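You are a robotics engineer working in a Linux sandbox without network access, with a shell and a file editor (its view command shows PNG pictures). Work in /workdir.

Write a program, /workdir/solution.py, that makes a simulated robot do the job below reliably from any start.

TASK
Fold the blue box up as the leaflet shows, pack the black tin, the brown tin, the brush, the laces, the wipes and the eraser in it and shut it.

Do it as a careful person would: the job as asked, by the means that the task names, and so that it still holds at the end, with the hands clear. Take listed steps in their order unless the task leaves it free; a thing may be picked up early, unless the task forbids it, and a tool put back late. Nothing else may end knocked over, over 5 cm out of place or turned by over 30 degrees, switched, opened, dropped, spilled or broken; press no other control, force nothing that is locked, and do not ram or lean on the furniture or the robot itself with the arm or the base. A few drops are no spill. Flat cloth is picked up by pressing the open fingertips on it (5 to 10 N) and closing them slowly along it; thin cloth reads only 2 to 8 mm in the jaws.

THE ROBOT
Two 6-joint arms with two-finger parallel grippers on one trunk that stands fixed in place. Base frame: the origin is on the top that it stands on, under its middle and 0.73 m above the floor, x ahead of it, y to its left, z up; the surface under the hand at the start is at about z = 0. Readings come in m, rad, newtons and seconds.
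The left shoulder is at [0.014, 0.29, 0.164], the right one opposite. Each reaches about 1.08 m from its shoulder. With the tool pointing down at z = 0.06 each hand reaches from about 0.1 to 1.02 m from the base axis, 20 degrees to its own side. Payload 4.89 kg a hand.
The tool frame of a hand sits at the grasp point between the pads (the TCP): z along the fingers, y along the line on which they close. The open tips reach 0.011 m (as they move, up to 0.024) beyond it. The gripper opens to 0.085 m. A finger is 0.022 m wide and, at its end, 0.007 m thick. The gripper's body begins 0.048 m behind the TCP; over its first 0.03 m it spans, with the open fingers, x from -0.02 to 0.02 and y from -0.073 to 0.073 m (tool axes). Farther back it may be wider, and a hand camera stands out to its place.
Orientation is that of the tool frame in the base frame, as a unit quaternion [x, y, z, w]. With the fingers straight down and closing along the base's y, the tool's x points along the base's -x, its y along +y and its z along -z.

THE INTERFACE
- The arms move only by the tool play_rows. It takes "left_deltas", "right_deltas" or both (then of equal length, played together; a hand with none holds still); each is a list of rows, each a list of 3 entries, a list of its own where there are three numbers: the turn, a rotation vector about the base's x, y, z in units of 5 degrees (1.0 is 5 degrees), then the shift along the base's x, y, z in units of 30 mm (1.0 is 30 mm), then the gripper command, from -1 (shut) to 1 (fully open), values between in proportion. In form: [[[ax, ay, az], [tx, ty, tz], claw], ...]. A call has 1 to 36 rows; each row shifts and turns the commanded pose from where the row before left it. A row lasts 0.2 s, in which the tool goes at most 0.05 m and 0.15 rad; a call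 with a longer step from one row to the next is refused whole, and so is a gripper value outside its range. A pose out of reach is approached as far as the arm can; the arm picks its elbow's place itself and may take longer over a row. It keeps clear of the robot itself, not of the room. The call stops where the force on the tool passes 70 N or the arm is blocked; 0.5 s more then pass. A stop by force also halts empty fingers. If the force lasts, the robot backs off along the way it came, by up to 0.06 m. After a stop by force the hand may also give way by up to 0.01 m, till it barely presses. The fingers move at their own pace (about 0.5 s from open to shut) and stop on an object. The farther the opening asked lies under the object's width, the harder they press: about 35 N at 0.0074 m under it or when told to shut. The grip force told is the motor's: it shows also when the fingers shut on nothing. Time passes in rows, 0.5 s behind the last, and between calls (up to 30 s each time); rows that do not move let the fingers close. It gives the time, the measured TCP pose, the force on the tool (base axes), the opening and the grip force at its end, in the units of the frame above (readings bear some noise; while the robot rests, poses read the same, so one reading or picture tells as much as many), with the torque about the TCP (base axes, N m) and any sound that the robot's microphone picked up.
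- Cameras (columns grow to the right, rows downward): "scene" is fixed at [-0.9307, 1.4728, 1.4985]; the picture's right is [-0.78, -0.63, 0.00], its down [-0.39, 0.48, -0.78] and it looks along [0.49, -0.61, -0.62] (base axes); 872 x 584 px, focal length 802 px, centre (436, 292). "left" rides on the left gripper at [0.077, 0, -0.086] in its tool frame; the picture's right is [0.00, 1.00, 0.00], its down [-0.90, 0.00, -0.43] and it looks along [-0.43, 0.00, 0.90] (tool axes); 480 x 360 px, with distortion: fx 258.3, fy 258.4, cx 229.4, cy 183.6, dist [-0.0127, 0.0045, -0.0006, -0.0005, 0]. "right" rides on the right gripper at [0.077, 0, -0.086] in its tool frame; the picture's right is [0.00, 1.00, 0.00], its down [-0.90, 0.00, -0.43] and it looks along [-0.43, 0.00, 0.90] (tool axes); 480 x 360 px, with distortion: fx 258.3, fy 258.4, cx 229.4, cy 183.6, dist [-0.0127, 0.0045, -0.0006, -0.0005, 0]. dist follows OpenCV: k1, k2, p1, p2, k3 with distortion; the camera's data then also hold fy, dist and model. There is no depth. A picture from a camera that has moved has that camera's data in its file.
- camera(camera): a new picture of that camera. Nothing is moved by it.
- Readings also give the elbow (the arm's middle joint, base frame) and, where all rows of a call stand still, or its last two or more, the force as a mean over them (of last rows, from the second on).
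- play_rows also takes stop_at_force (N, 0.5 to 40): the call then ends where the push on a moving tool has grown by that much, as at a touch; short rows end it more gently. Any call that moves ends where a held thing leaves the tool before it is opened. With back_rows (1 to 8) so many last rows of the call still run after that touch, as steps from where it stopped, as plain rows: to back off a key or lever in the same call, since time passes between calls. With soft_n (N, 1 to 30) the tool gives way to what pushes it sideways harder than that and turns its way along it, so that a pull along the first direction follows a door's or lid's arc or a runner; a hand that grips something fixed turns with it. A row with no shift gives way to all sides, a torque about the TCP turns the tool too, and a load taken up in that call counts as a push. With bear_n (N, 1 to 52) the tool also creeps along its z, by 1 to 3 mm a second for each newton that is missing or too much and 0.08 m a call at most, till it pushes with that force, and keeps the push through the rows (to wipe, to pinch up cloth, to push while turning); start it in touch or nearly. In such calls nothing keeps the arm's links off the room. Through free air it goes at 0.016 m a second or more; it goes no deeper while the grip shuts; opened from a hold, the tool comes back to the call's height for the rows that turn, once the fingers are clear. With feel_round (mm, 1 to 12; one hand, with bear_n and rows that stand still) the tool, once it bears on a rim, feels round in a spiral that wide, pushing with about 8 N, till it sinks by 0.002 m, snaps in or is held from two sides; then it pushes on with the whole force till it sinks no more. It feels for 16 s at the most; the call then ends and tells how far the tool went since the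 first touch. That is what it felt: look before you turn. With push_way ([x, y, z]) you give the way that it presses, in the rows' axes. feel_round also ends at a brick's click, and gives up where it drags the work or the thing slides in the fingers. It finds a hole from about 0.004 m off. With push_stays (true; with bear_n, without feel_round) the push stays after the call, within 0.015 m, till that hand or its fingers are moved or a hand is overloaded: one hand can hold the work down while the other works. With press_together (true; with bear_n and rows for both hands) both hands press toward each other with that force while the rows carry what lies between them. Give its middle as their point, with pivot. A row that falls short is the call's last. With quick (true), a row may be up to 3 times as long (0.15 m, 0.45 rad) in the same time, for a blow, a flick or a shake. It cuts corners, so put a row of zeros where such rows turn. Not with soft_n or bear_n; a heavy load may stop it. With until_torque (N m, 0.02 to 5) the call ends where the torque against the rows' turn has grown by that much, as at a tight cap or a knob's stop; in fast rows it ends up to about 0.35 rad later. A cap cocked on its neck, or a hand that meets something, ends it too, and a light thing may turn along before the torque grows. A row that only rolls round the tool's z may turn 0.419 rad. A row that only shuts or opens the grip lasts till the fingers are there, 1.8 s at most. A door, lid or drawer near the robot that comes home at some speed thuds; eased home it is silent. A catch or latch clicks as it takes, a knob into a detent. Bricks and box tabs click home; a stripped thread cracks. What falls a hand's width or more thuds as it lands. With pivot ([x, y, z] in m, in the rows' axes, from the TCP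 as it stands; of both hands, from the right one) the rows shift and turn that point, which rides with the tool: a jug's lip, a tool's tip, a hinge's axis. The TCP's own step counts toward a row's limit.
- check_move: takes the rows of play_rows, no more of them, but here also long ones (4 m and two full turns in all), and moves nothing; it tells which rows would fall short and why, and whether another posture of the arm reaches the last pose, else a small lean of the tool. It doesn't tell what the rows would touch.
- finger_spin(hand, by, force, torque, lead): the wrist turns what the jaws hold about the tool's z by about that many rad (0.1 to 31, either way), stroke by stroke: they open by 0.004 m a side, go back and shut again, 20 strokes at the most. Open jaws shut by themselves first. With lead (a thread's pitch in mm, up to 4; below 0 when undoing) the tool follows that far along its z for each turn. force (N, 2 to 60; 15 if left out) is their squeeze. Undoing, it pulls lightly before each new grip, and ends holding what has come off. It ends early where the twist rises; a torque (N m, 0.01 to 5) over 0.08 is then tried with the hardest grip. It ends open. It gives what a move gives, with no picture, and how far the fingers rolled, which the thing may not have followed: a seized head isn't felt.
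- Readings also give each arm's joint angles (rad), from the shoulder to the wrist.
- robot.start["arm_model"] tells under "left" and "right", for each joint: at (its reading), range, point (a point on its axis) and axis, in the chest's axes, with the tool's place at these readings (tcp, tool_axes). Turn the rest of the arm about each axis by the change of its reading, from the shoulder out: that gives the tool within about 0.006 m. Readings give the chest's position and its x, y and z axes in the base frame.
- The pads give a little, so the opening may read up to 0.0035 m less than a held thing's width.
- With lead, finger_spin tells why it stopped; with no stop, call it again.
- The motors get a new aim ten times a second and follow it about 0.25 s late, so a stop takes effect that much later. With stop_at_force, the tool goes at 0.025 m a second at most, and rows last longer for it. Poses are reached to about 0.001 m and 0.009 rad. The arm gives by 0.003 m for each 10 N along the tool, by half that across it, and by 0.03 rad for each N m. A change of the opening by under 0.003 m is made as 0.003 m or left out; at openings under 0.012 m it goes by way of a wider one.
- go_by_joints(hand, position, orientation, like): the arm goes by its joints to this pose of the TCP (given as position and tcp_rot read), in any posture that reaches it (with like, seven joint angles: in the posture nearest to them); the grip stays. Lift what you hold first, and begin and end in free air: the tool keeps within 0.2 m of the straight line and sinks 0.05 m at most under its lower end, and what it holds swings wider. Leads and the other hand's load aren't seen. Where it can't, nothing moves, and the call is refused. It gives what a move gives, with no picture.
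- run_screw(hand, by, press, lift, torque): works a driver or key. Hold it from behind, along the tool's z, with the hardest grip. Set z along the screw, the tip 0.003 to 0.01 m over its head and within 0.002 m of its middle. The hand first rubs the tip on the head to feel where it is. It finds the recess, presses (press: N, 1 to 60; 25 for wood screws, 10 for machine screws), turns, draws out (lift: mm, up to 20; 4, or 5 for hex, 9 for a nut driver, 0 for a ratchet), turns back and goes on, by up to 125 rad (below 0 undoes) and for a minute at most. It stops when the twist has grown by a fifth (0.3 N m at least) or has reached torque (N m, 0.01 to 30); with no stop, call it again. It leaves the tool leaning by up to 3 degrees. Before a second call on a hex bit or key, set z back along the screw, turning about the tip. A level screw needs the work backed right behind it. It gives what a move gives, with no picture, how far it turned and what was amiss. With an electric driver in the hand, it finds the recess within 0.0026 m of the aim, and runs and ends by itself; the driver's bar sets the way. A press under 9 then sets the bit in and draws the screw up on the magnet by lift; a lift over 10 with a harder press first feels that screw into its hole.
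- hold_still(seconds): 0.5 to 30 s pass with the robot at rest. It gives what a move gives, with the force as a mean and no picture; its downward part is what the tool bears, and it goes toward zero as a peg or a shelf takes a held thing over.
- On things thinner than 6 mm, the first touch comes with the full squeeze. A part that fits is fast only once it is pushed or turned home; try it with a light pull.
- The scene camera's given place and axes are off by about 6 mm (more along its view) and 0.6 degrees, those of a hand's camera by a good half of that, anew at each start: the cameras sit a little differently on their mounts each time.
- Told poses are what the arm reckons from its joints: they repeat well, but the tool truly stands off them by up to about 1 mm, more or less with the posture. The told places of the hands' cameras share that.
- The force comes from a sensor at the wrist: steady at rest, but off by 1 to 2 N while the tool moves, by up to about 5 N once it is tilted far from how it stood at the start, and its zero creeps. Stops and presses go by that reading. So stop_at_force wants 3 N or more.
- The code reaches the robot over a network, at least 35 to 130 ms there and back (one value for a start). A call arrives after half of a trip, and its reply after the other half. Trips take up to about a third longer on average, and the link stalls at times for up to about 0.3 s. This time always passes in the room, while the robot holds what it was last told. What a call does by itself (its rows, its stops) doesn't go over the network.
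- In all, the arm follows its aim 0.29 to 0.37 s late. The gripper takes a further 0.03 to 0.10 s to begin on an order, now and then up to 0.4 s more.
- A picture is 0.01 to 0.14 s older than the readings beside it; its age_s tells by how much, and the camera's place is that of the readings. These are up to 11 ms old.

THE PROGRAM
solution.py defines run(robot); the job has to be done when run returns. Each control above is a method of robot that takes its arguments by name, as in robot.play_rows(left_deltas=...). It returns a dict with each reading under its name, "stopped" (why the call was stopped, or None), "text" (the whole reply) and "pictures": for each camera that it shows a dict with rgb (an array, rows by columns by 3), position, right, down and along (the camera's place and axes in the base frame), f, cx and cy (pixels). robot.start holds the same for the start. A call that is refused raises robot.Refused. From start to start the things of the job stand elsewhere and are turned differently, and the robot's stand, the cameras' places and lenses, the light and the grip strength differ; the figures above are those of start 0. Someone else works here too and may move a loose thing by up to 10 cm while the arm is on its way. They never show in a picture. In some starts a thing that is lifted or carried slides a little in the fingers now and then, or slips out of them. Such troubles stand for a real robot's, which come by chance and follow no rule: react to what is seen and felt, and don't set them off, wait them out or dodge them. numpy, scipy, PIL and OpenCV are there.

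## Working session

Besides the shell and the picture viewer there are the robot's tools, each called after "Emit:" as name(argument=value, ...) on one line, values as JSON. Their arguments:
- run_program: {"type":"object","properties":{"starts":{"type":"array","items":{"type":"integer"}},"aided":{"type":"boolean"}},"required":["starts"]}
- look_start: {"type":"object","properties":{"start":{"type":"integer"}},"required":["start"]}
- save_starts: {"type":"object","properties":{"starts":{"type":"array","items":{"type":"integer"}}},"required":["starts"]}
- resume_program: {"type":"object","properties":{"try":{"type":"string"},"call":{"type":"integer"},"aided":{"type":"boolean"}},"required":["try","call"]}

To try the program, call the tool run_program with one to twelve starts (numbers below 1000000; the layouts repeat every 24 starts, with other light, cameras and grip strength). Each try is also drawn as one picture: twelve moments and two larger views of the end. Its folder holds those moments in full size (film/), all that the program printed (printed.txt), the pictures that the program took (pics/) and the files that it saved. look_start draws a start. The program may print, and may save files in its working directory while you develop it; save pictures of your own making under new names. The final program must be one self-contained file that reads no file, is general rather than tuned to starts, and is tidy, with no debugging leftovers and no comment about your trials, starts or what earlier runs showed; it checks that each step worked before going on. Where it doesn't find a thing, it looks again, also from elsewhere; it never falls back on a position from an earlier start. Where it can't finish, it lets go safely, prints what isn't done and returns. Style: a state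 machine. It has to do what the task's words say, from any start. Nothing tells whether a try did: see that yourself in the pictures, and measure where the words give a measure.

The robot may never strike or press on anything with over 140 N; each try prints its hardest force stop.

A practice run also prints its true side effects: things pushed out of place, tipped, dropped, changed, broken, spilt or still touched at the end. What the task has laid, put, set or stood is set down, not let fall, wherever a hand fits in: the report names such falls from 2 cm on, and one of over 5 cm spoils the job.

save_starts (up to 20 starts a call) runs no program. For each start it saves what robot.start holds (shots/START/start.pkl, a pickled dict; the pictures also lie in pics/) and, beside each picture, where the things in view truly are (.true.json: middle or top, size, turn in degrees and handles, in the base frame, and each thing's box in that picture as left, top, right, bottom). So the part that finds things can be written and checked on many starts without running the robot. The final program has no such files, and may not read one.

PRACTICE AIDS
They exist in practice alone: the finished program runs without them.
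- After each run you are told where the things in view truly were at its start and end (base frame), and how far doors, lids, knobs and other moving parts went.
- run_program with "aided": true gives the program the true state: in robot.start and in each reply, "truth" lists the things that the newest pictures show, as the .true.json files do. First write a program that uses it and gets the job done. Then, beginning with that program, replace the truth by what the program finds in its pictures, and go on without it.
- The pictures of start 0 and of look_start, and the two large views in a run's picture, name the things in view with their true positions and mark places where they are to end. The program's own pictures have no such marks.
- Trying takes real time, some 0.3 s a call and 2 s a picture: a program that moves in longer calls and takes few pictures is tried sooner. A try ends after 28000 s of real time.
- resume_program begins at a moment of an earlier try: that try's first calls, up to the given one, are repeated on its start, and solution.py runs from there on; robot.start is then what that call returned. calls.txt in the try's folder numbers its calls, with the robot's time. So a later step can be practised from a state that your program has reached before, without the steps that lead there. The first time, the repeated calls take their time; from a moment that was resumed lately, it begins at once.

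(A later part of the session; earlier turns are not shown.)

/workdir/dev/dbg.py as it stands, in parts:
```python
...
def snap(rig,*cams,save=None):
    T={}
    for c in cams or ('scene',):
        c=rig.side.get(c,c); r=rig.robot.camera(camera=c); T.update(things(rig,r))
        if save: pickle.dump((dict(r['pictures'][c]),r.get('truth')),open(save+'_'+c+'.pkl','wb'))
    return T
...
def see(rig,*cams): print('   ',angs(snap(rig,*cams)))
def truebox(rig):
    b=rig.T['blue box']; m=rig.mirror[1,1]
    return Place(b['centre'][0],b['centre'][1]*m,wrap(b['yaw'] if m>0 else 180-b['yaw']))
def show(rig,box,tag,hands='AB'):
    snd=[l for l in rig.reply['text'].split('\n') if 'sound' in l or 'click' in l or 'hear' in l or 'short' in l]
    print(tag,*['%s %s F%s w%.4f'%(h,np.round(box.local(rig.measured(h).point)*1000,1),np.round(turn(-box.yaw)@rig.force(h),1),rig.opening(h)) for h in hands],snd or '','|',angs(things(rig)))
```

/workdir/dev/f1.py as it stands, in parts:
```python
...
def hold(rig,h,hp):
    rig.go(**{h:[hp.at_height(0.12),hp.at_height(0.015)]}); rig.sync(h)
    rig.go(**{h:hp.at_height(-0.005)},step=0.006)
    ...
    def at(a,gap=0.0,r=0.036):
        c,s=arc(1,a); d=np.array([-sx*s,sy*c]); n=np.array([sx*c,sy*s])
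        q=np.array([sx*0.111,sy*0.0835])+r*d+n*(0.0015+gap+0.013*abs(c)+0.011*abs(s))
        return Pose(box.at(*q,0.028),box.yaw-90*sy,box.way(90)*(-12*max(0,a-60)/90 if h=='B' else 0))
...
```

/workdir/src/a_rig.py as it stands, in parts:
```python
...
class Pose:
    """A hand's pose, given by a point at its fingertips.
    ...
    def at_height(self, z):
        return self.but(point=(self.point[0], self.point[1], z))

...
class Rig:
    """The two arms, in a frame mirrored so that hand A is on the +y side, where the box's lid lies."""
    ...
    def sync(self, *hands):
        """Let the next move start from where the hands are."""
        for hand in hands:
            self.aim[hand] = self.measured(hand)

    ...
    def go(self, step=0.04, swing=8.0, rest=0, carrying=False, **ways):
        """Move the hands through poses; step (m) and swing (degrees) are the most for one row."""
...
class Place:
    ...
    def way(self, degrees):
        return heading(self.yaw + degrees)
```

View /tmp/a.jpg

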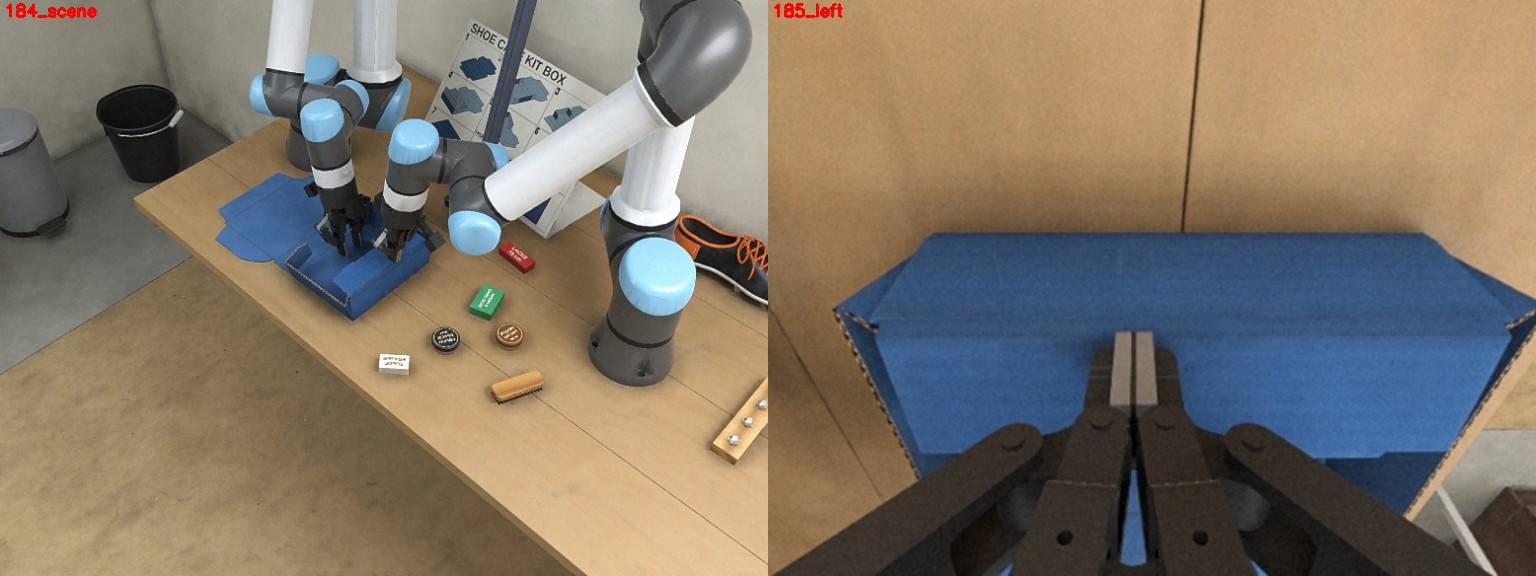

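```bash
cd /workdir
cat >> dev/f1.py <<'EOF'
def roll(rig,box,X=0.0):
    P=lambda p,**k:rig.go(B=p,**k)
    # point = inner pad's face at the tip
    q=lambda y,z,w=0.05:Pose(box.at(X,y,z),box.yaw,(0,0,0),w,(0,w/2))
    P([q(-0.165,0.15),q(-0.165,0.085)]); rig.sync('B')
    P(q(-0.10,0.088),step=0.01,rest=1); show(rig,box,'up','B')
    for y,z in((-0.075,0.088),(-0.055,0.075),(-0.047,0.062),(-0.046,0.05),(-0.046,0.04),(-0.046,0.03)):
        P(q(y,z),step=0.006,rest=1); show(rig,box,(y,z),'B')
    for w in (0.04,0.03,0.022,0.016,0.01):
        P(Pose(box.at(X,-0.0895 if w>0.01 else -0.088,0.024),box.yaw,(0,0,0),w,(0,-w/2)),step=0.004,rest=2); show(rig,box,w,'B')
    see(rig,'scene','B','A')
EOF
cat > dev/e24.py <<'EOF'
def run(robot):
    rig=Rig(robot,True); snap(rig); box=truebox(rig)
    rig.go(A=rig.aim['A'].at_height(0.02)); 
    hold(rig,'A',Pose(box.at(0,0.05,0),box.yaw-90,box.way(90)*14,0.03))
    roll(rig,box)
EOF
cat src/a_rig.py dev/dbg.py dev/f1.py dev/e24.py > solution.py
```

```text
(no output)
```

Emit:
resume_program(try="026_start1", call=132, aided=true)

```text
start 1: the program ran to its end; ended at 285 s after 20 calls; force stops 0; side effects: kit box is still touched; kit box front is still touched; kit box roll is still touched; kit box inner is still touched; picture: runs/028_start1/film.png
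truly, at the start (base frame, m): blue box middle [0.233, -0.122, 0.002], turned -172.0 degrees; black tin middle [0.279, 0.171, 0.011], turned -30.0 degrees; blue box inside top [0.233, -0.124, 0.003], turned -172.0 degrees; brown tin middle [0.19, 0.247, 0.011], turned 170.0 degrees; brush middle [0.269, 0.328, 0.012], turned 156.0 degrees; laces middle [0.019, 0.128, 0.009], turned 82.0 degrees; wipes middle [0.153, 0.163, 0.01], turned -164.0 degrees; eraser middle [0.381, 0.14, 0.009], turned -50.0 degrees; blue box left front ear middle [0.349, 0.007, 0.002], turned to -0.0 degrees (shut 90.0, open 0.0); blue box left side middle [0.365, -0.104, 0.002], turned to 0.0 degrees (shut 90.0, open 0.0); blue box left back ear middle [0.38, -0.216, 0.002], turned to 0.0 degrees (shut 90.0, open 0.0); blue box front wall middle [0.218, -0.01, 0.002], turned to -0.0 degrees (shut 90.0, open 0.0); blue box wall top middle [0.214, 0.02, 0.002], turned to -0.0 degrees (shut 90.0, open 0.0); blue box inner wall middle [0.21, 0.049, 0.002], turned to -0.0 degrees (shut 90.0, open 0.0); blue box back wall middle [0.248, -0.234, 0.002], turned to -0.0 degrees (shut 90.0, open 0.0)
truly, at the end (base frame, m): blue box middle [0.254, -0.079, 0.001], turned -179.0 degrees; black tin middle [0.279, 0.171, 0.011], turned -30.0 degrees; blue box inside top [0.254, -0.081, 0.003], turned -179.0 degrees; brown tin middle [0.19, 0.247, 0.011], turned 170.0 degrees; brush middle [0.269, 0.328, 0.012], turned 156.0 degrees; laces middle [0.019, 0.128, 0.009], turned 82.0 degrees; wipes middle [0.153, 0.163, 0.01], turned -164.0 degrees; eraser middle [0.381, 0.14, 0.009], turned -50.0 degrees; blue box inner wall middle [0.252, -0.008, 0.062], turned to 86.7 degrees (shut 90.0, open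 0.0); blue box wall top middle [0.252, 0.018, 0.057], turned to 11.6 degrees (shut 90.0, open 0.0); blue box front wall middle [0.252, 0.013, 0.028], turned to 78.3 degrees (shut 90.0, open 0.0); blue box back wall middle [0.256, -0.192, 0.002], turned to 0.2 degrees (shut 90.0, open 0.0); blue box left front ear middle [0.335, 0.007, 0.033], turned to 88.1 degrees (shut 90.0, open 0.0); blue box right front ear middle [0.169, 0.004, 0.033], turned to 86.6 degrees (shut 90.0, open 0.0); blue box right back ear middle [0.172, -0.165, 0.033], turned to 88.6 degrees (shut 90.0, open 0.0); blue box left back ear middle [0.338, -0.162, 0.033], turned to 87.7 degrees (shut 90.0, open 0.0)
truly, parts that move: blue box left front ear turns from 90 (shut) to 0 (open) degrees: -0 at the start, -0 to 98 on the way, 88.1 at the end; blue box left side turns from 90 (shut) to 0 (open) degrees: 0 at the start, 0 to 78.7 on the way, 78.7 at the end; blue box left back ear turns from 90 (shut) to 0 (open) degrees: 0 at the start, 0 to 87.7 on the way, 87.7 at the end; blue box front wall turns from 90 (shut) to 0 (open) degrees: -0 at the start, -0 to 91.8 on the way, 78.3 at the end; blue box wall top turns from 90 (shut) to 0 (open) degrees: -0 at the start, -0 to 13 on the way, 11.6 at the end; blue box inner wall turns from 90 (shut) to 0 (open) degrees: -0 at the start, -0 to 86.7 on the way, 86.7 at the end; blue box back wall turns from 90 (shut) to 0 (open) degrees: -0 at the start, -0 to 0.2 on the way, 0.2 at the end; blue box right back ear turns from 90 (shut) to 0 (open) degrees: 88.6 at the start, 88.6 to 88.6 on the way, 88.6 at the end
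up B [ -0.5 -99.6  87.3] F[-0.3 -0.3  0. ] w0.0496  | box [0.253, -0.079, 0.001] -179.0 0 FW:73.6 IW:34.3 LBE:87.7 LFE:88.6 RBE:88.6 RFE:85 WT:6.4
(-0.075, 0.088) B [  0.3 -74.6  88.1] F[ 0.1 -0.8  0.3] w0.0496  | box [0.253, -0.079, 0.001] -179.0 0 FW:87.2 IW:35.1 LBE:87.7 LFE:88.9 RBE:88.6 RFE:88.8 WT:7
(-0.055, 0.075) B [  0.2 -54.9  75. ] F[ 0.3 -1.2  1.7] w0.0503  | box [0.253, -0.079, 0.001] -179.0 0 FW:91.6 IW:52.7 LBE:87.7 LFE:96.8 RBE:88.6 RFE:95.8 WT:10.7
(-0.047, 0.062) B [ -0.2 -45.9  63.3] F[0.4 1.1 4.8] w0.0514  | box [0.253, -0.079, 0.001] -179.0 0 FW:91.8 IW:66.8 LBE:87.7 LFE:98 RBE:88.6 RFE:97 WT:13
(-0.046, 0.05) B [ -0.3 -44.   52.2] F[0.  3.8 7. ] w0.0540  | box [0.253, -0.079, 0.001] -179.0 0 FW:86.1 IW:81 LBE:87.7 LFE:88.7 RBE:88.6 RFE:88.5 WT:12.6
(-0.046, 0.04) B [  0.  -44.   43.1] F[0.5 4.8 6.2] w0.0555  | box [0.253, -0.079, 0.001] -179.0 0 FW:85.8 IW:82.9 LBE:87.7 LFE:88.7 RBE:88.6 RFE:88.5 WT:12.7
(-0.046, 0.03) B [ -0.4 -45.1  30.9] F[0.8 1.7 4.6] w0.0548  | box [0.253, -0.079, 0.001] -179.0 0 FW:86.8 IW:84.6 LBE:87.7 LFE:88.8 RBE:88.6 RFE:88.8 WT:11.8
0.04 B [  0.5 -90.   26.5] F[ 0.1 -4.4  9.4] w0.0503  | box [0.253, -0.079, 0.001] -179.0 0 FW:90.4 IW:83.7 LBE:87.7 LFE:91.4 RBE:88.6 RFE:91.4 WT:11.3
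0.03 B [  0.4 -87.8  25.3] F[-0.6  1.9  5.4] w0.0492  | box [0.253, -0.079, 0.001] -179.0 0 FW:87.6 IW:84.7 LBE:87.7 LFE:89 RBE:88.6 RFE:89 WT:11.3
0.022 B [  0.2 -88.1  25.3] F[-0.5  0.7  5. ] w0.0492  | box [0.253, -0.079, 0.001] -179.0 0 FW:83.1 IW:86 LBE:87.7 LFE:88.1 RBE:88.6 RFE:87.9 WT:11.5
0.016 B [  0.2 -88.5  25. ] F[-0.1  0.1  6.1] w0.0488  | box [0.253, -0.079, 0.001] -179.0 0 FW:79.8 IW:86.6 LBE:87.7 LFE:88.1 RBE:88.6 RFE:87 WT:11.5
0.01 B [  0.3 -87.   25.1] F[-0.1  0.8  5. ] w0.0488  | box [0.254, -0.079, 0.001] -179.0 0 FW:78.3 IW:86.7 LBE:87.7 LFE:88.1 RBE:88.6 RFE:86.6 WT:11.6
    box [0.254, -0.079, 0.001] -179.0 0 FW:78.3 IW:86.7 LBE:87.7 LFE:88.1 RBE:88.6 RFE:86.6 WT:11.6
```

```bash
cd /workdir; ls -la . src dev; ls runs | tail -5
```

```text
.:
total 52
drwxr-xr-x  8 agent agent  4096 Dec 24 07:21 .
drwxr-xr-x 22 root  root   4096 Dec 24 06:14 ..
drwxr-xr-x  2 agent agent  4096 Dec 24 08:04 dev
drwxr-xr-x  2 agent agent  4096 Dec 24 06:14 pics
drwxr-xr-x 28 agent agent  4096 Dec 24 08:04 runs
drwxr-xr-x 26 agent agent  4096 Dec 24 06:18 shots
-rw-r--r--  1 agent agent 13305 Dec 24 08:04 solution.py
drwxr-xr-x  2 agent agent  4096 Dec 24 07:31 src
drwxr-xr-x  3 agent agent  4096 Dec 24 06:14 start0

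dev:
total 136
drwxr-xr-x 2 agent agent 4096 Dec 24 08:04 .
drwxr-xr-x 8 agent agent 4096 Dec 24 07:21 ..
-rw-r--r-- 1 agent agent 1587 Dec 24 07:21 dbg.py
-rw-r--r-- 1 agent agent  794 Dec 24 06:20 e1.py
-rw-r--r-- 1 agent agent 1344 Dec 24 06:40 e10.py
-rw-r--r-- 1 agent agent 1532 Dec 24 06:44 e11.py
-rw-r--r-- 1 agent agent 1324 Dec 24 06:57 e12.py
-rw-r--r-- 1 agent agent 1810 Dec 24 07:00 e13.py
-rw-r--r-- 1 agent agent 1946 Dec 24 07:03 e14.py
-rw-r--r-- 1 agent agent 1266 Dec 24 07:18 e15.py
-rw-r--r-- 1 agent agent 1940 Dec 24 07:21 e16.py
-rw-r--r-- 1 agent agent 3128 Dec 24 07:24 e17.py
-rw-r--r-- 1 agent agent  202 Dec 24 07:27 e18.py
-rw-r--r-- 1 agent agent  574 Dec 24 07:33 e19.py
-rw-r--r-- 1 agent agent  989 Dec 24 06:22 e2.py
-rw-r--r-- 1 agent agent 1067 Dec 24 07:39 e20.py
-rw-r--r-- 1 agent agent 1079 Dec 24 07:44 e21.py
-rw-r--r-- 1 agent agent  833 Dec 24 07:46 e22.py
-rw-r--r-- 1 agent agent  610 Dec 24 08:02 e23.py
-rw-r--r-- 1 agent agent  204 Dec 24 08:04 e24.py
-rw-r--r-- 1 agent agent  953 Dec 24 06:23 e3.py
-rw-r--r-- 1 agent agent  965 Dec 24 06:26 e4.py
-rw-r--r-- 1 agent agent 1103 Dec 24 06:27 e5.py
-rw-r--r-- 1 agent agent 1339 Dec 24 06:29 e6.py
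-rw-r--r-- 1 agent agent 1318 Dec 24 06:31 e7.py
-rw-r--r-- 1 agent agent 1893 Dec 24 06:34 e8.py
-rw-r--r-- 1 agent agent  788 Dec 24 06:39 e9.py
-rw-r--r-- 1 agent agent 4183 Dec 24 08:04 f1.py
-rw-r--r-- 1 agent agent 2048 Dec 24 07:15 layouts.py
-rw-r--r-- 1 agent agent 3526 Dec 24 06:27 lib.py
-rw-r--r-- 1 agent agent 1851 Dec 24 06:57 lib2.py
-rw-r--r-- 1 agent agent  903 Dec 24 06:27 mont.py
-rw-r--r-- 1 agent agent 1157 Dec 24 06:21 ortho.py

src:
total 20
drwxr-xr-x 2 agent agent 4096 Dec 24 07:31 .
drwxr-xr-x 8 agent agent 4096 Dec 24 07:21 ..
-rw-r--r-- 1 agent agent 7331 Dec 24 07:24 a_rig.py
-rw-r--r-- 1 agent agent 1198 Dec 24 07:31 b_arm.py
024_start1
025_start1
026_start1
027_start1
028_start1
```

```bash
cd /workdir; cat src/a_rig.py; cat dev/dbg.py; cat dev/f1.py; cat dev/e24.py; cat dev/e22.py; cat dev/e21.py
```

```text
import math
import re
from dataclasses import dataclass, replace

import cv2
import numpy as np
from scipy.spatial.transform import Rotation

UP = np.array([0.0, 0.0, 1.0])
DOWN = np.diag([-1.0, 1.0, -1.0])
OPEN = 0.085
FINGER_HALF = 0.011


class Trouble(Exception):
    """A step did not work out."""


def turn(degrees):
    """Rotation about the vertical."""
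    return Rotation.from_euler("z", degrees, degrees=True).as_matrix()


def heading(degrees):
    """Level unit vector."""
    return np.array([math.cos(math.radians(degrees)), math.sin(math.radians(degrees)), 0.0])


def wrap(degrees, period=360.0):
    return (degrees + period / 2) % period - period / 2


def tip_length(width):
    """How far the fingertips reach beyond the TCP at an opening."""
    return float(np.interp(width, [0, 0.02, 0.03, 0.04, 0.05, 0.06, 0.07, 0.078, 0.085],
                           [0.0239, 0.0241, 0.0236, 0.0226, 0.0211, 0.019, 0.0163, 0.0137, 0.011]))


@dataclass(frozen=True)
class Pose:
    """A hand's pose, given by a point at its fingertips.

    yaw turns the hand about the vertical (0: camera toward -x), lean tips its body toward a level
    direction (a vector as long as the angle, in degrees), and offset tells where the point lies
    from the middle of the fingertips, along the tool's x and y.
    """
    point: tuple
    yaw: float = 0.0
    lean: tuple = (0.0, 0.0, 0.0)
    width: float = 0.0
    offset: tuple = (0.0, 0.0)

    @property
    def axes(self):
        tilt = Rotation.from_rotvec(np.cross(UP, self.lean), degrees=True).as_matrix()
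        return tilt @ turn(self.yaw) @ DOWN

    @property
    def lever(self):
        return np.array([*self.offset, tip_length(self.width)])

    @property
    def tcp(self):
        return np.array(self.point) - self.axes @ self.lever

    def but(self, **changes):
        return replace(self, **changes)

    def at_height(self, z):
        return self.but(point=(self.point[0], self.point[1], z))

    def shifted(self, by):
        return self.but(point=np.array(self.point) + by)

    def like(self, other):
        """The same tool pose, told by the opening and the point of another."""
        return self.but(point=self.tcp + self.axes @ other.lever, width=other.width, offset=other.offset)

    def toward(self, other, part):
        def mix(a, b):
            return np.array(a, float) * (1 - part) + np.array(b, float) * part
        return other.but(point=mix(self.point, other.point), yaw=float(mix(self.yaw, other.yaw)),
                         lean=mix(self.lean, other.lean))


class Rig:
    """The two arms, in a frame mirrored so that hand A is on the +y side, where the box's lid lies."""

    def __init__(self, robot, mirrored=False):
        self.robot = robot
        self.reply = robot.start
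        self.set_sides(mirrored)

    def set_sides(self, mirrored):
        self.mirror = np.diag([1.0, -1.0 if mirrored else 1.0, 1.0])
        self.side = dict(zip("AB", ("right", "left") if mirrored else ("left", "right")))
        self.aim = {}
        for hand in "AB":
            self.aim[hand] = Pose((0, 0, 0), width=min(OPEN, self.opening(hand)))
            self.sync(hand)

    def read(self, hand, name):
        return np.array(self.reply[f"{self.side[hand]}_{name}"], float)

    def opening(self, hand):
        return float(self.read(hand, "grip_width"))

    def force(self, hand):
        return self.mirror @ self.read(hand, "contact_force")

    def measured(self, hand):
        """Where a hand is, told like the pose that it was last sent to."""
        axes = self.mirror @ Rotation.from_quat(self.read(hand, "tcp_rot")).as_matrix() @ self.mirror
        back = -axes[:, 2]
        level = math.hypot(back[0], back[1])
        lean = np.array([back[0], back[1], 0.0]) * math.degrees(math.atan2(level, back[2])) / max(level, 1e-9)
        flat = Pose((0, 0, 0), 0.0, lean).axes.T @ axes
        joints = self.read(hand, "joint angles")
        rough = math.degrees(joints[0] - joints[6]) * (1 if hand == "B" else -1)
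        yaw = rough + wrap(-math.degrees(math.atan2(flat[1, 0], flat[0, 0])) - rough)
        aim = self.aim[hand]
        point = self.mirror @ self.read(hand, "position") + axes @ aim.lever
        return aim.but(point=point, yaw=yaw, lean=lean)

    def sync(self, *hands):
        """Let the next move start from where the hands are."""
        for hand in hands:
            self.aim[hand] = self.measured(hand)

    def steps(self, ways, step, swing):
        """Cut the hands' ways (lists of poses, played together) into steps of one row each."""
        now = {hand: self.aim[hand] for hand in ways}
        steps = []
        for leg in range(max(len(way) for way in ways.values())):
            goals = {hand: way[min(leg, len(way) - 1)] for hand, way in ways.items()}
            now = {hand: now[hand].like(goals[hand]) for hand in ways}
            count = 1
            for hand, goal in goals.items():
                angle = abs(goal.yaw - now[hand].yaw) + np.linalg.norm(np.subtract(goal.lean, now[hand].lean))
                shift = np.linalg.norm(np.subtract(goal.point, now[hand].point))
                count = max(count, math.ceil(angle / swing), math.ceil(shift / step))
            steps += [{hand: now[hand].toward(goals[hand], (i + 1) / count) for hand in ways} for i in range(count)]
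            now = goals
        return steps

    def rows(self, steps):
        rows = {}
        for hand in steps[0]:
            poses = [self.aim[hand]] + [step[hand] for step in steps]
            rows[f"{self.side[hand]}_deltas"] = [
                [(Rotation.from_matrix(self.mirror @ b.axes @ a.axes.T @ self.mirror).as_rotvec(True) / 5).tolist(),
                 (self.mirror @ (b.tcp - a.tcp) / 0.03).tolist(), min(1.0, 2 * b.width / OPEN - 1)]
                for a, b in zip(poses, poses[1:])]
        return rows

    def go(self, step=0.04, swing=8.0, rest=0, carrying=False, **ways):
        """Move the hands through poses; step (m) and swing (degrees) are the most for one row."""
        ways = {hand: [way] if isinstance(way, Pose) else list(way) for hand, way in ways.items()}
        steps = self.steps(ways, step, swing)
        steps += steps[-1:] * rest
        while steps:
            part, steps = steps[:36], steps[36:]
            self.reply = self.robot.play_rows(**self.rows(part))
            self.aim.update(part[-1])
            stopped = self.reply["stopped"]
            if stopped:
                self.sync("A", "B")
                row = re.search(r"row (\d+)", stopped)
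                if carrying or not row or "left the tool" not in stopped:
                    raise Trouble(stopped)
                steps = part[int(row.group(1)) - 1:] + steps
                steps = self.steps({hand: [pose] for hand, pose in steps[0].items()}, step, swing) + steps[1:]

    def wait(self, seconds):
        self.reply = self.robot.hold_still(seconds=seconds)


@dataclass(frozen=True)
class Place:
    """A frame on the table."""
    x: float
    y: float
    yaw: float

    def at(self, x, y, z=0.0):
        return np.array([self.x, self.y, 0.0]) + turn(self.yaw) @ (x, y, z)

    def local(self, point):
        return turn(-self.yaw) @ (np.array(point) - (self.x, self.y, 0.0))

    def way(self, degrees):
        return heading(self.yaw + degrees)

# ---------------------------------------------------------------- dev helpers
import pickle
np.set_printoptions(precision=4,suppress=True,linewidth=200)
SHORT={'front wall':'FW','back wall':'BW','wall top':'WT','inner wall':'IW','lid':'LID','lid flap':'FLAP','left lid wing':'LW','right lid wing':'RW'}
def things(rig,reply=None):
    t=(reply or rig.reply).get('truth') or []
    rig.T=getattr(rig,'T',{})
    for x in t: rig.T[x['name']]=x
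    return {x['name']:x for x in t}
def snap(rig,*cams,save=None):
    T={}
    for c in cams or ('scene',):
        c=rig.side.get(c,c); r=rig.robot.camera(camera=c); T.update(things(rig,r))
        if save: pickle.dump((dict(r['pictures'][c]),r.get('truth')),open(save+'_'+c+'.pkl','wb'))
    return T
def angs(T):
    b=T.get('blue box')
    return ('box %s %s %s '%(b['centre'],b['yaw'],b['tilt']) if b else '')+' '.join('%s:%g'%(SHORT.get(n[9:],''.join(k[0] for k in n[9:].split()).upper()),t['now']) for n,t in sorted(T.items()) if 'now' in t and n.startswith('blue') and abs(t['now'])>0.5)
def see(rig,*cams): print('   ',angs(snap(rig,*cams)))
def truebox(rig):
    b=rig.T['blue box']; m=rig.mirror[1,1]
    return Place(b['centre'][0],b['centre'][1]*m,wrap(b['yaw'] if m>0 else 180-b['yaw']))
def show(rig,box,tag,hands='AB'):
    snd=[l for l in rig.reply['text'].split('\n') if 'sound' in l or 'click' in l or 'hear' in l or 'short' in l]
    print(tag,*['%s %s F%s w%.4f'%(h,np.round(box.local(rig.measured(h).point)*1000,1),np.round(turn(-box.yaw)@rig.force(h),1),rig.opening(h)) for h in hands],snd or '','|',angs(things(rig)))
arc=lambda r,a:(r*math.cos(math.radians(a)),r*math.sin(math.radians(a)))
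def flap(box,hinge,out,yaw):
    o=box.way(out); H=box.at(*hinge,0)
    return lambda u,h,lean=-3:Pose(H+o*u+UP*h,box.yaw+yaw,o*lean,0,(-FINGER_HALF,0))
def hold(rig,h,hp):
    rig.go(**{h:[hp.at_height(0.12),hp.at_height(0.015)]}); rig.sync(h)
    rig.go(**{h:hp.at_height(-0.005)},step=0.006)
def free(rig,h,z=0.12): rig.go(**{h:rig.aim[h].at_height(z)})
def lift(rig,box,push,pp,L,over=0.006,top=40):
    P=lambda p,**k:rig.go(**{push:p},**k)
    P([pp(L+0.008,0.12),pp(L+0.006,0.008)]); rig.sync(push)
    P(pp(L+0.006,-0.001),step=0.005,rest=2); show(rig,box,'down')
    P([pp(L-0.002,-0.0015),pp(L-over,-0.002)],step=0.004); show(rig,box,'press')
    r=L-over
    P([pp(arc(r,a)[0],arc(r,a)[1]-0.002*(1-a/top)) for a in range(5,top+1,5)],step=0.01); show(rig,box,'lift')
    rig.wait(2)
    P([pp(L+0.006,arc(L,top)[1]),pp(L+0.006,0.005)],step=0.01); show(rig,box,'rest',push)
def crease(rig,box,push,pp,L,top):
    P=lambda p,**k:rig.go(**{push:p},**k)
    P([pp(arc(L,a)[0]+0.0015,max(0.005,arc(L,a)[1]-0.014),0) for a in range(20,81,10)],step=0.01)
    way=[pp(arc(L-0.014,a)[0]+arc(0.0015,a)[1],arc(L-0.014,a)[1]-arc(0.0015,a)[0]+0.0015,0) for a in np.linspace(90,top,6)]
    P(way,step=0.01); show(rig,box,'top'); rig.wait(8)
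    P(way[::-1]+[pp(0.025,L-0.01,0),pp(0.025,0.12,0)],step=0.02); show(rig,box,'done','')
def side(rig,box,sx,push,h):
    pp=flap(box,(sx*0.1065,0),0 if sx>0 else 180,{'A':-180,'B':180}[push] if sx>0 else 0)
    hold(rig,h,Pose(box.at(-sx*0.05,0,0),box.yaw+({'A':-180,'B':180}[h] if sx<0 else 0),box.way(0)*-sx*10,0.06))
    lift(rig,box,push,pp,0.0535); crease(rig,box,push,pp,0.0535,138); free(rig,h)
def pinch(rig,box,h,sx,y,lean=14):
    sy=1 if h=='A' else -1
    p=Pose(box.at(sx*(0.1065+0.03*0.14),y,0.03),box.yaw-90*sy,box.way(0)*8*sx+box.way(90)*lean*sy,0.04)
    rig.go(**{h:[p.at_height(0.12),p.shifted(-p.axes[:,2]*0.04)]}); rig.sync(h)
    rig.go(**{h:p.shifted(p.axes[:,2]*-0.0015)},step=0.015)
    rig.go(**{h:rig.aim[h].like(p.but(width=0))},rest=2); show(rig,box,'pinch',h)
    return p
def unpinch(rig,h,p):
    rig.go(**{h:rig.aim[h].like(p)},rest=1)
    q=rig.aim[h].shifted(-p.axes[:,2]*0.04)
    rig.go(**{h:[q,q.at_height(0.12)]})
def ear(rig,box,sx,sy,top=152):
    h='A' if sy>0 else 'B'; o='B' if sy>0 else 'A'
    def at(a,gap=0.0,r=0.036):
        c,s=arc(1,a); d=np.array([-sx*s,sy*c]); n=np.array([sx*c,sy*s])
        q=np.array([sx*0.111,sy*0.0835])+r*d+n*(0.0015+gap+0.013*abs(c)+0.011*abs(s))
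        return Pose(box.at(*q,0.028),box.yaw-90*sy,box.way(90)*(-12*max(0,a-60)/90 if h=='B' else 0))
    P=lambda p,**k:rig.go(**{h:p},**k)
    rig.go(**{h:at(0,0.012).at_height(0.12),o:Pose(box.at(sx*0.11,-sy*0.06,0.12),box.yaw+90*sy,width=0.04)})
    p=pinch(rig,box,o,sx,-sy*0.055,0 if o=='A' else 12)
    P([at(0,0.012)]); rig.sync(h)
    P([at(a) for a in range(0,31,15)],step=0.012,rest=2); show(rig,box,'ear30',h)
    P([at(a) for a in range(45,91,15)],step=0.012,rest=2); show(rig,box,'ear90',h)
    P([at(a) for a in np.linspace(100,top,5)],step=0.012); rig.wait(8); show(rig,box,'ear top')
    P([at(a) for a in np.linspace(top,75,5)]+[at(75).at_height(0.12)],step=0.02)
    unpinch(rig,o,p); see(rig)
def drag(rig,box,goal,h,sx,y):
    p=pinch(rig,box,h,sx,y,0)
    q=rig.aim[h]; d=goal.yaw-box.yaw
    rig.go(**{h:q.but(point=goal.at(*box.local(q.point)),yaw=q.yaw+d,lean=turn(d)@q.lean)},step=0.015,swing=3)
    unpinch(rig,h,p); snap(rig); print('dragged',truebox(rig),goal)
def roll(rig,box,X=0.0):
    P=lambda p,**k:rig.go(B=p,**k)
    # point = inner pad's face at the tip
    q=lambda y,z,w=0.05:Pose(box.at(X,y,z),box.yaw,(0,0,0),w,(0,w/2))
    P([q(-0.165,0.15),q(-0.165,0.085)]); rig.sync('B')
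    P(q(-0.10,0.088),step=0.01,rest=1); show(rig,box,'up','B')
    for y,z in((-0.075,0.088),(-0.055,0.075),(-0.047,0.062),(-0.046,0.05),(-0.046,0.04),(-0.046,0.03)):
        P(q(y,z),step=0.006,rest=1); show(rig,box,(y,z),'B')
    for w in (0.04,0.03,0.022,0.016,0.01):
        P(Pose(box.at(X,-0.0895 if w>0.01 else -0.088,0.024),box.yaw,(0,0,0),w,(0,-w/2)),step=0.004,rest=2); show(rig,box,w,'B')
    see(rig,'scene','B','A')
def run(robot):
    rig=Rig(robot,True); snap(rig); box=truebox(rig)
    rig.go(A=rig.aim['A'].at_height(0.02)); 
    hold(rig,'A',Pose(box.at(0,0.05,0),box.yaw-90,box.way(90)*14,0.03))
    roll(rig,box)
def run(robot):
    rig=Rig(robot,True); snap(rig); box=truebox(rig)
    P=lambda p,**k:rig.go(B=p,**k)
    rig.go(A=rig.aim['A'].at_height(0.02)); 
    hold(rig,'A',Pose(box.at(-0.02,0.045,0),box.yaw-90,box.way(90)*10,0.03))
    g=lambda y,z,w,lean=0:Pose(box.at(-0.02,y,z),box.yaw,box.way(90)*lean,w)
    P([g(-0.147,0.12,0.075),g(-0.147,0.07,0.075)]); rig.sync('B')
    P(g(-0.146,0.029,0.075),step=0.015); P(rig.aim['B'].like(g(0,0,0)),rest=2); show(rig,box,'pinch','B')
    z0=rig.aim['B'].point[2]-0.0595*math.sin(math.radians(3))
    for lo in (10,40,70):
        P([g(-0.0865-arc(0.0595,a)[0],z0+arc(0.0595,a)[1],0) for a in (lo,lo+10,lo+20)],step=0.01); show(rig,box,lo+20)
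    rig.wait(8); show(rig,box,'dwell'); see(rig)
    P(rig.aim['B'].like(g(0,0,0.075)),rest=2); P(rig.aim['B'].at_height(0.15)); see(rig,'scene','B')
def run(robot):
    rig=Rig(robot,True); snap(rig); box=truebox(rig)
    rig.go(A=Pose((0.25,0.12,0.12),-90),B=Pose((0.2,-0.08,0.15),90))
    hold(rig,'A',Pose(box.at(-0.02,0.045,0),box.yaw-90,box.way(90)*10,0.03)); see(rig)
    pp=flap(box,(-0.02,-0.1395),-90,90); L=0.057; over=0.004
    P=lambda p,**k:rig.go(B=p,**k)
    P([pp(L+0.008,0.12),pp(L+0.006,0.008)]); rig.sync('B')
    P(pp(L+0.006,-0.001),step=0.005,rest=2); show(rig,box,'down')
    P([pp(L-0.002,-0.001),pp(L-over,-0.0015)],step=0.004); show(rig,box,'press','B')
    r=L-over
    for a in range(10,51,10):
        P([pp(arc(r,b)[0],arc(r,b)[1]-0.0015) for b in (a-5,a)],step=0.01); show(rig,box,a,'B')
    rig.wait(3)
    P([pp(L+0.006,0.04),pp(L+0.006,0.003)],step=0.01); show(rig,box,'rest','B')
    for lo,hi in((20,51),(60,71),(80,91)):
        P([pp(arc(L,a)[0]+0.0015,max(0.003,arc(L,a)[1]-0.014),0) for a in range(lo,hi,10)],step=0.01); show(rig,box,hi,'B')
    P(pp(-0.01,0.04,0),step=0.01); rig.wait(5); show(rig,box,'over','B')
    P([pp(0.06,0.04,0),pp(0.06,0.12,0)],step=0.02); see(rig,'scene','B')
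```

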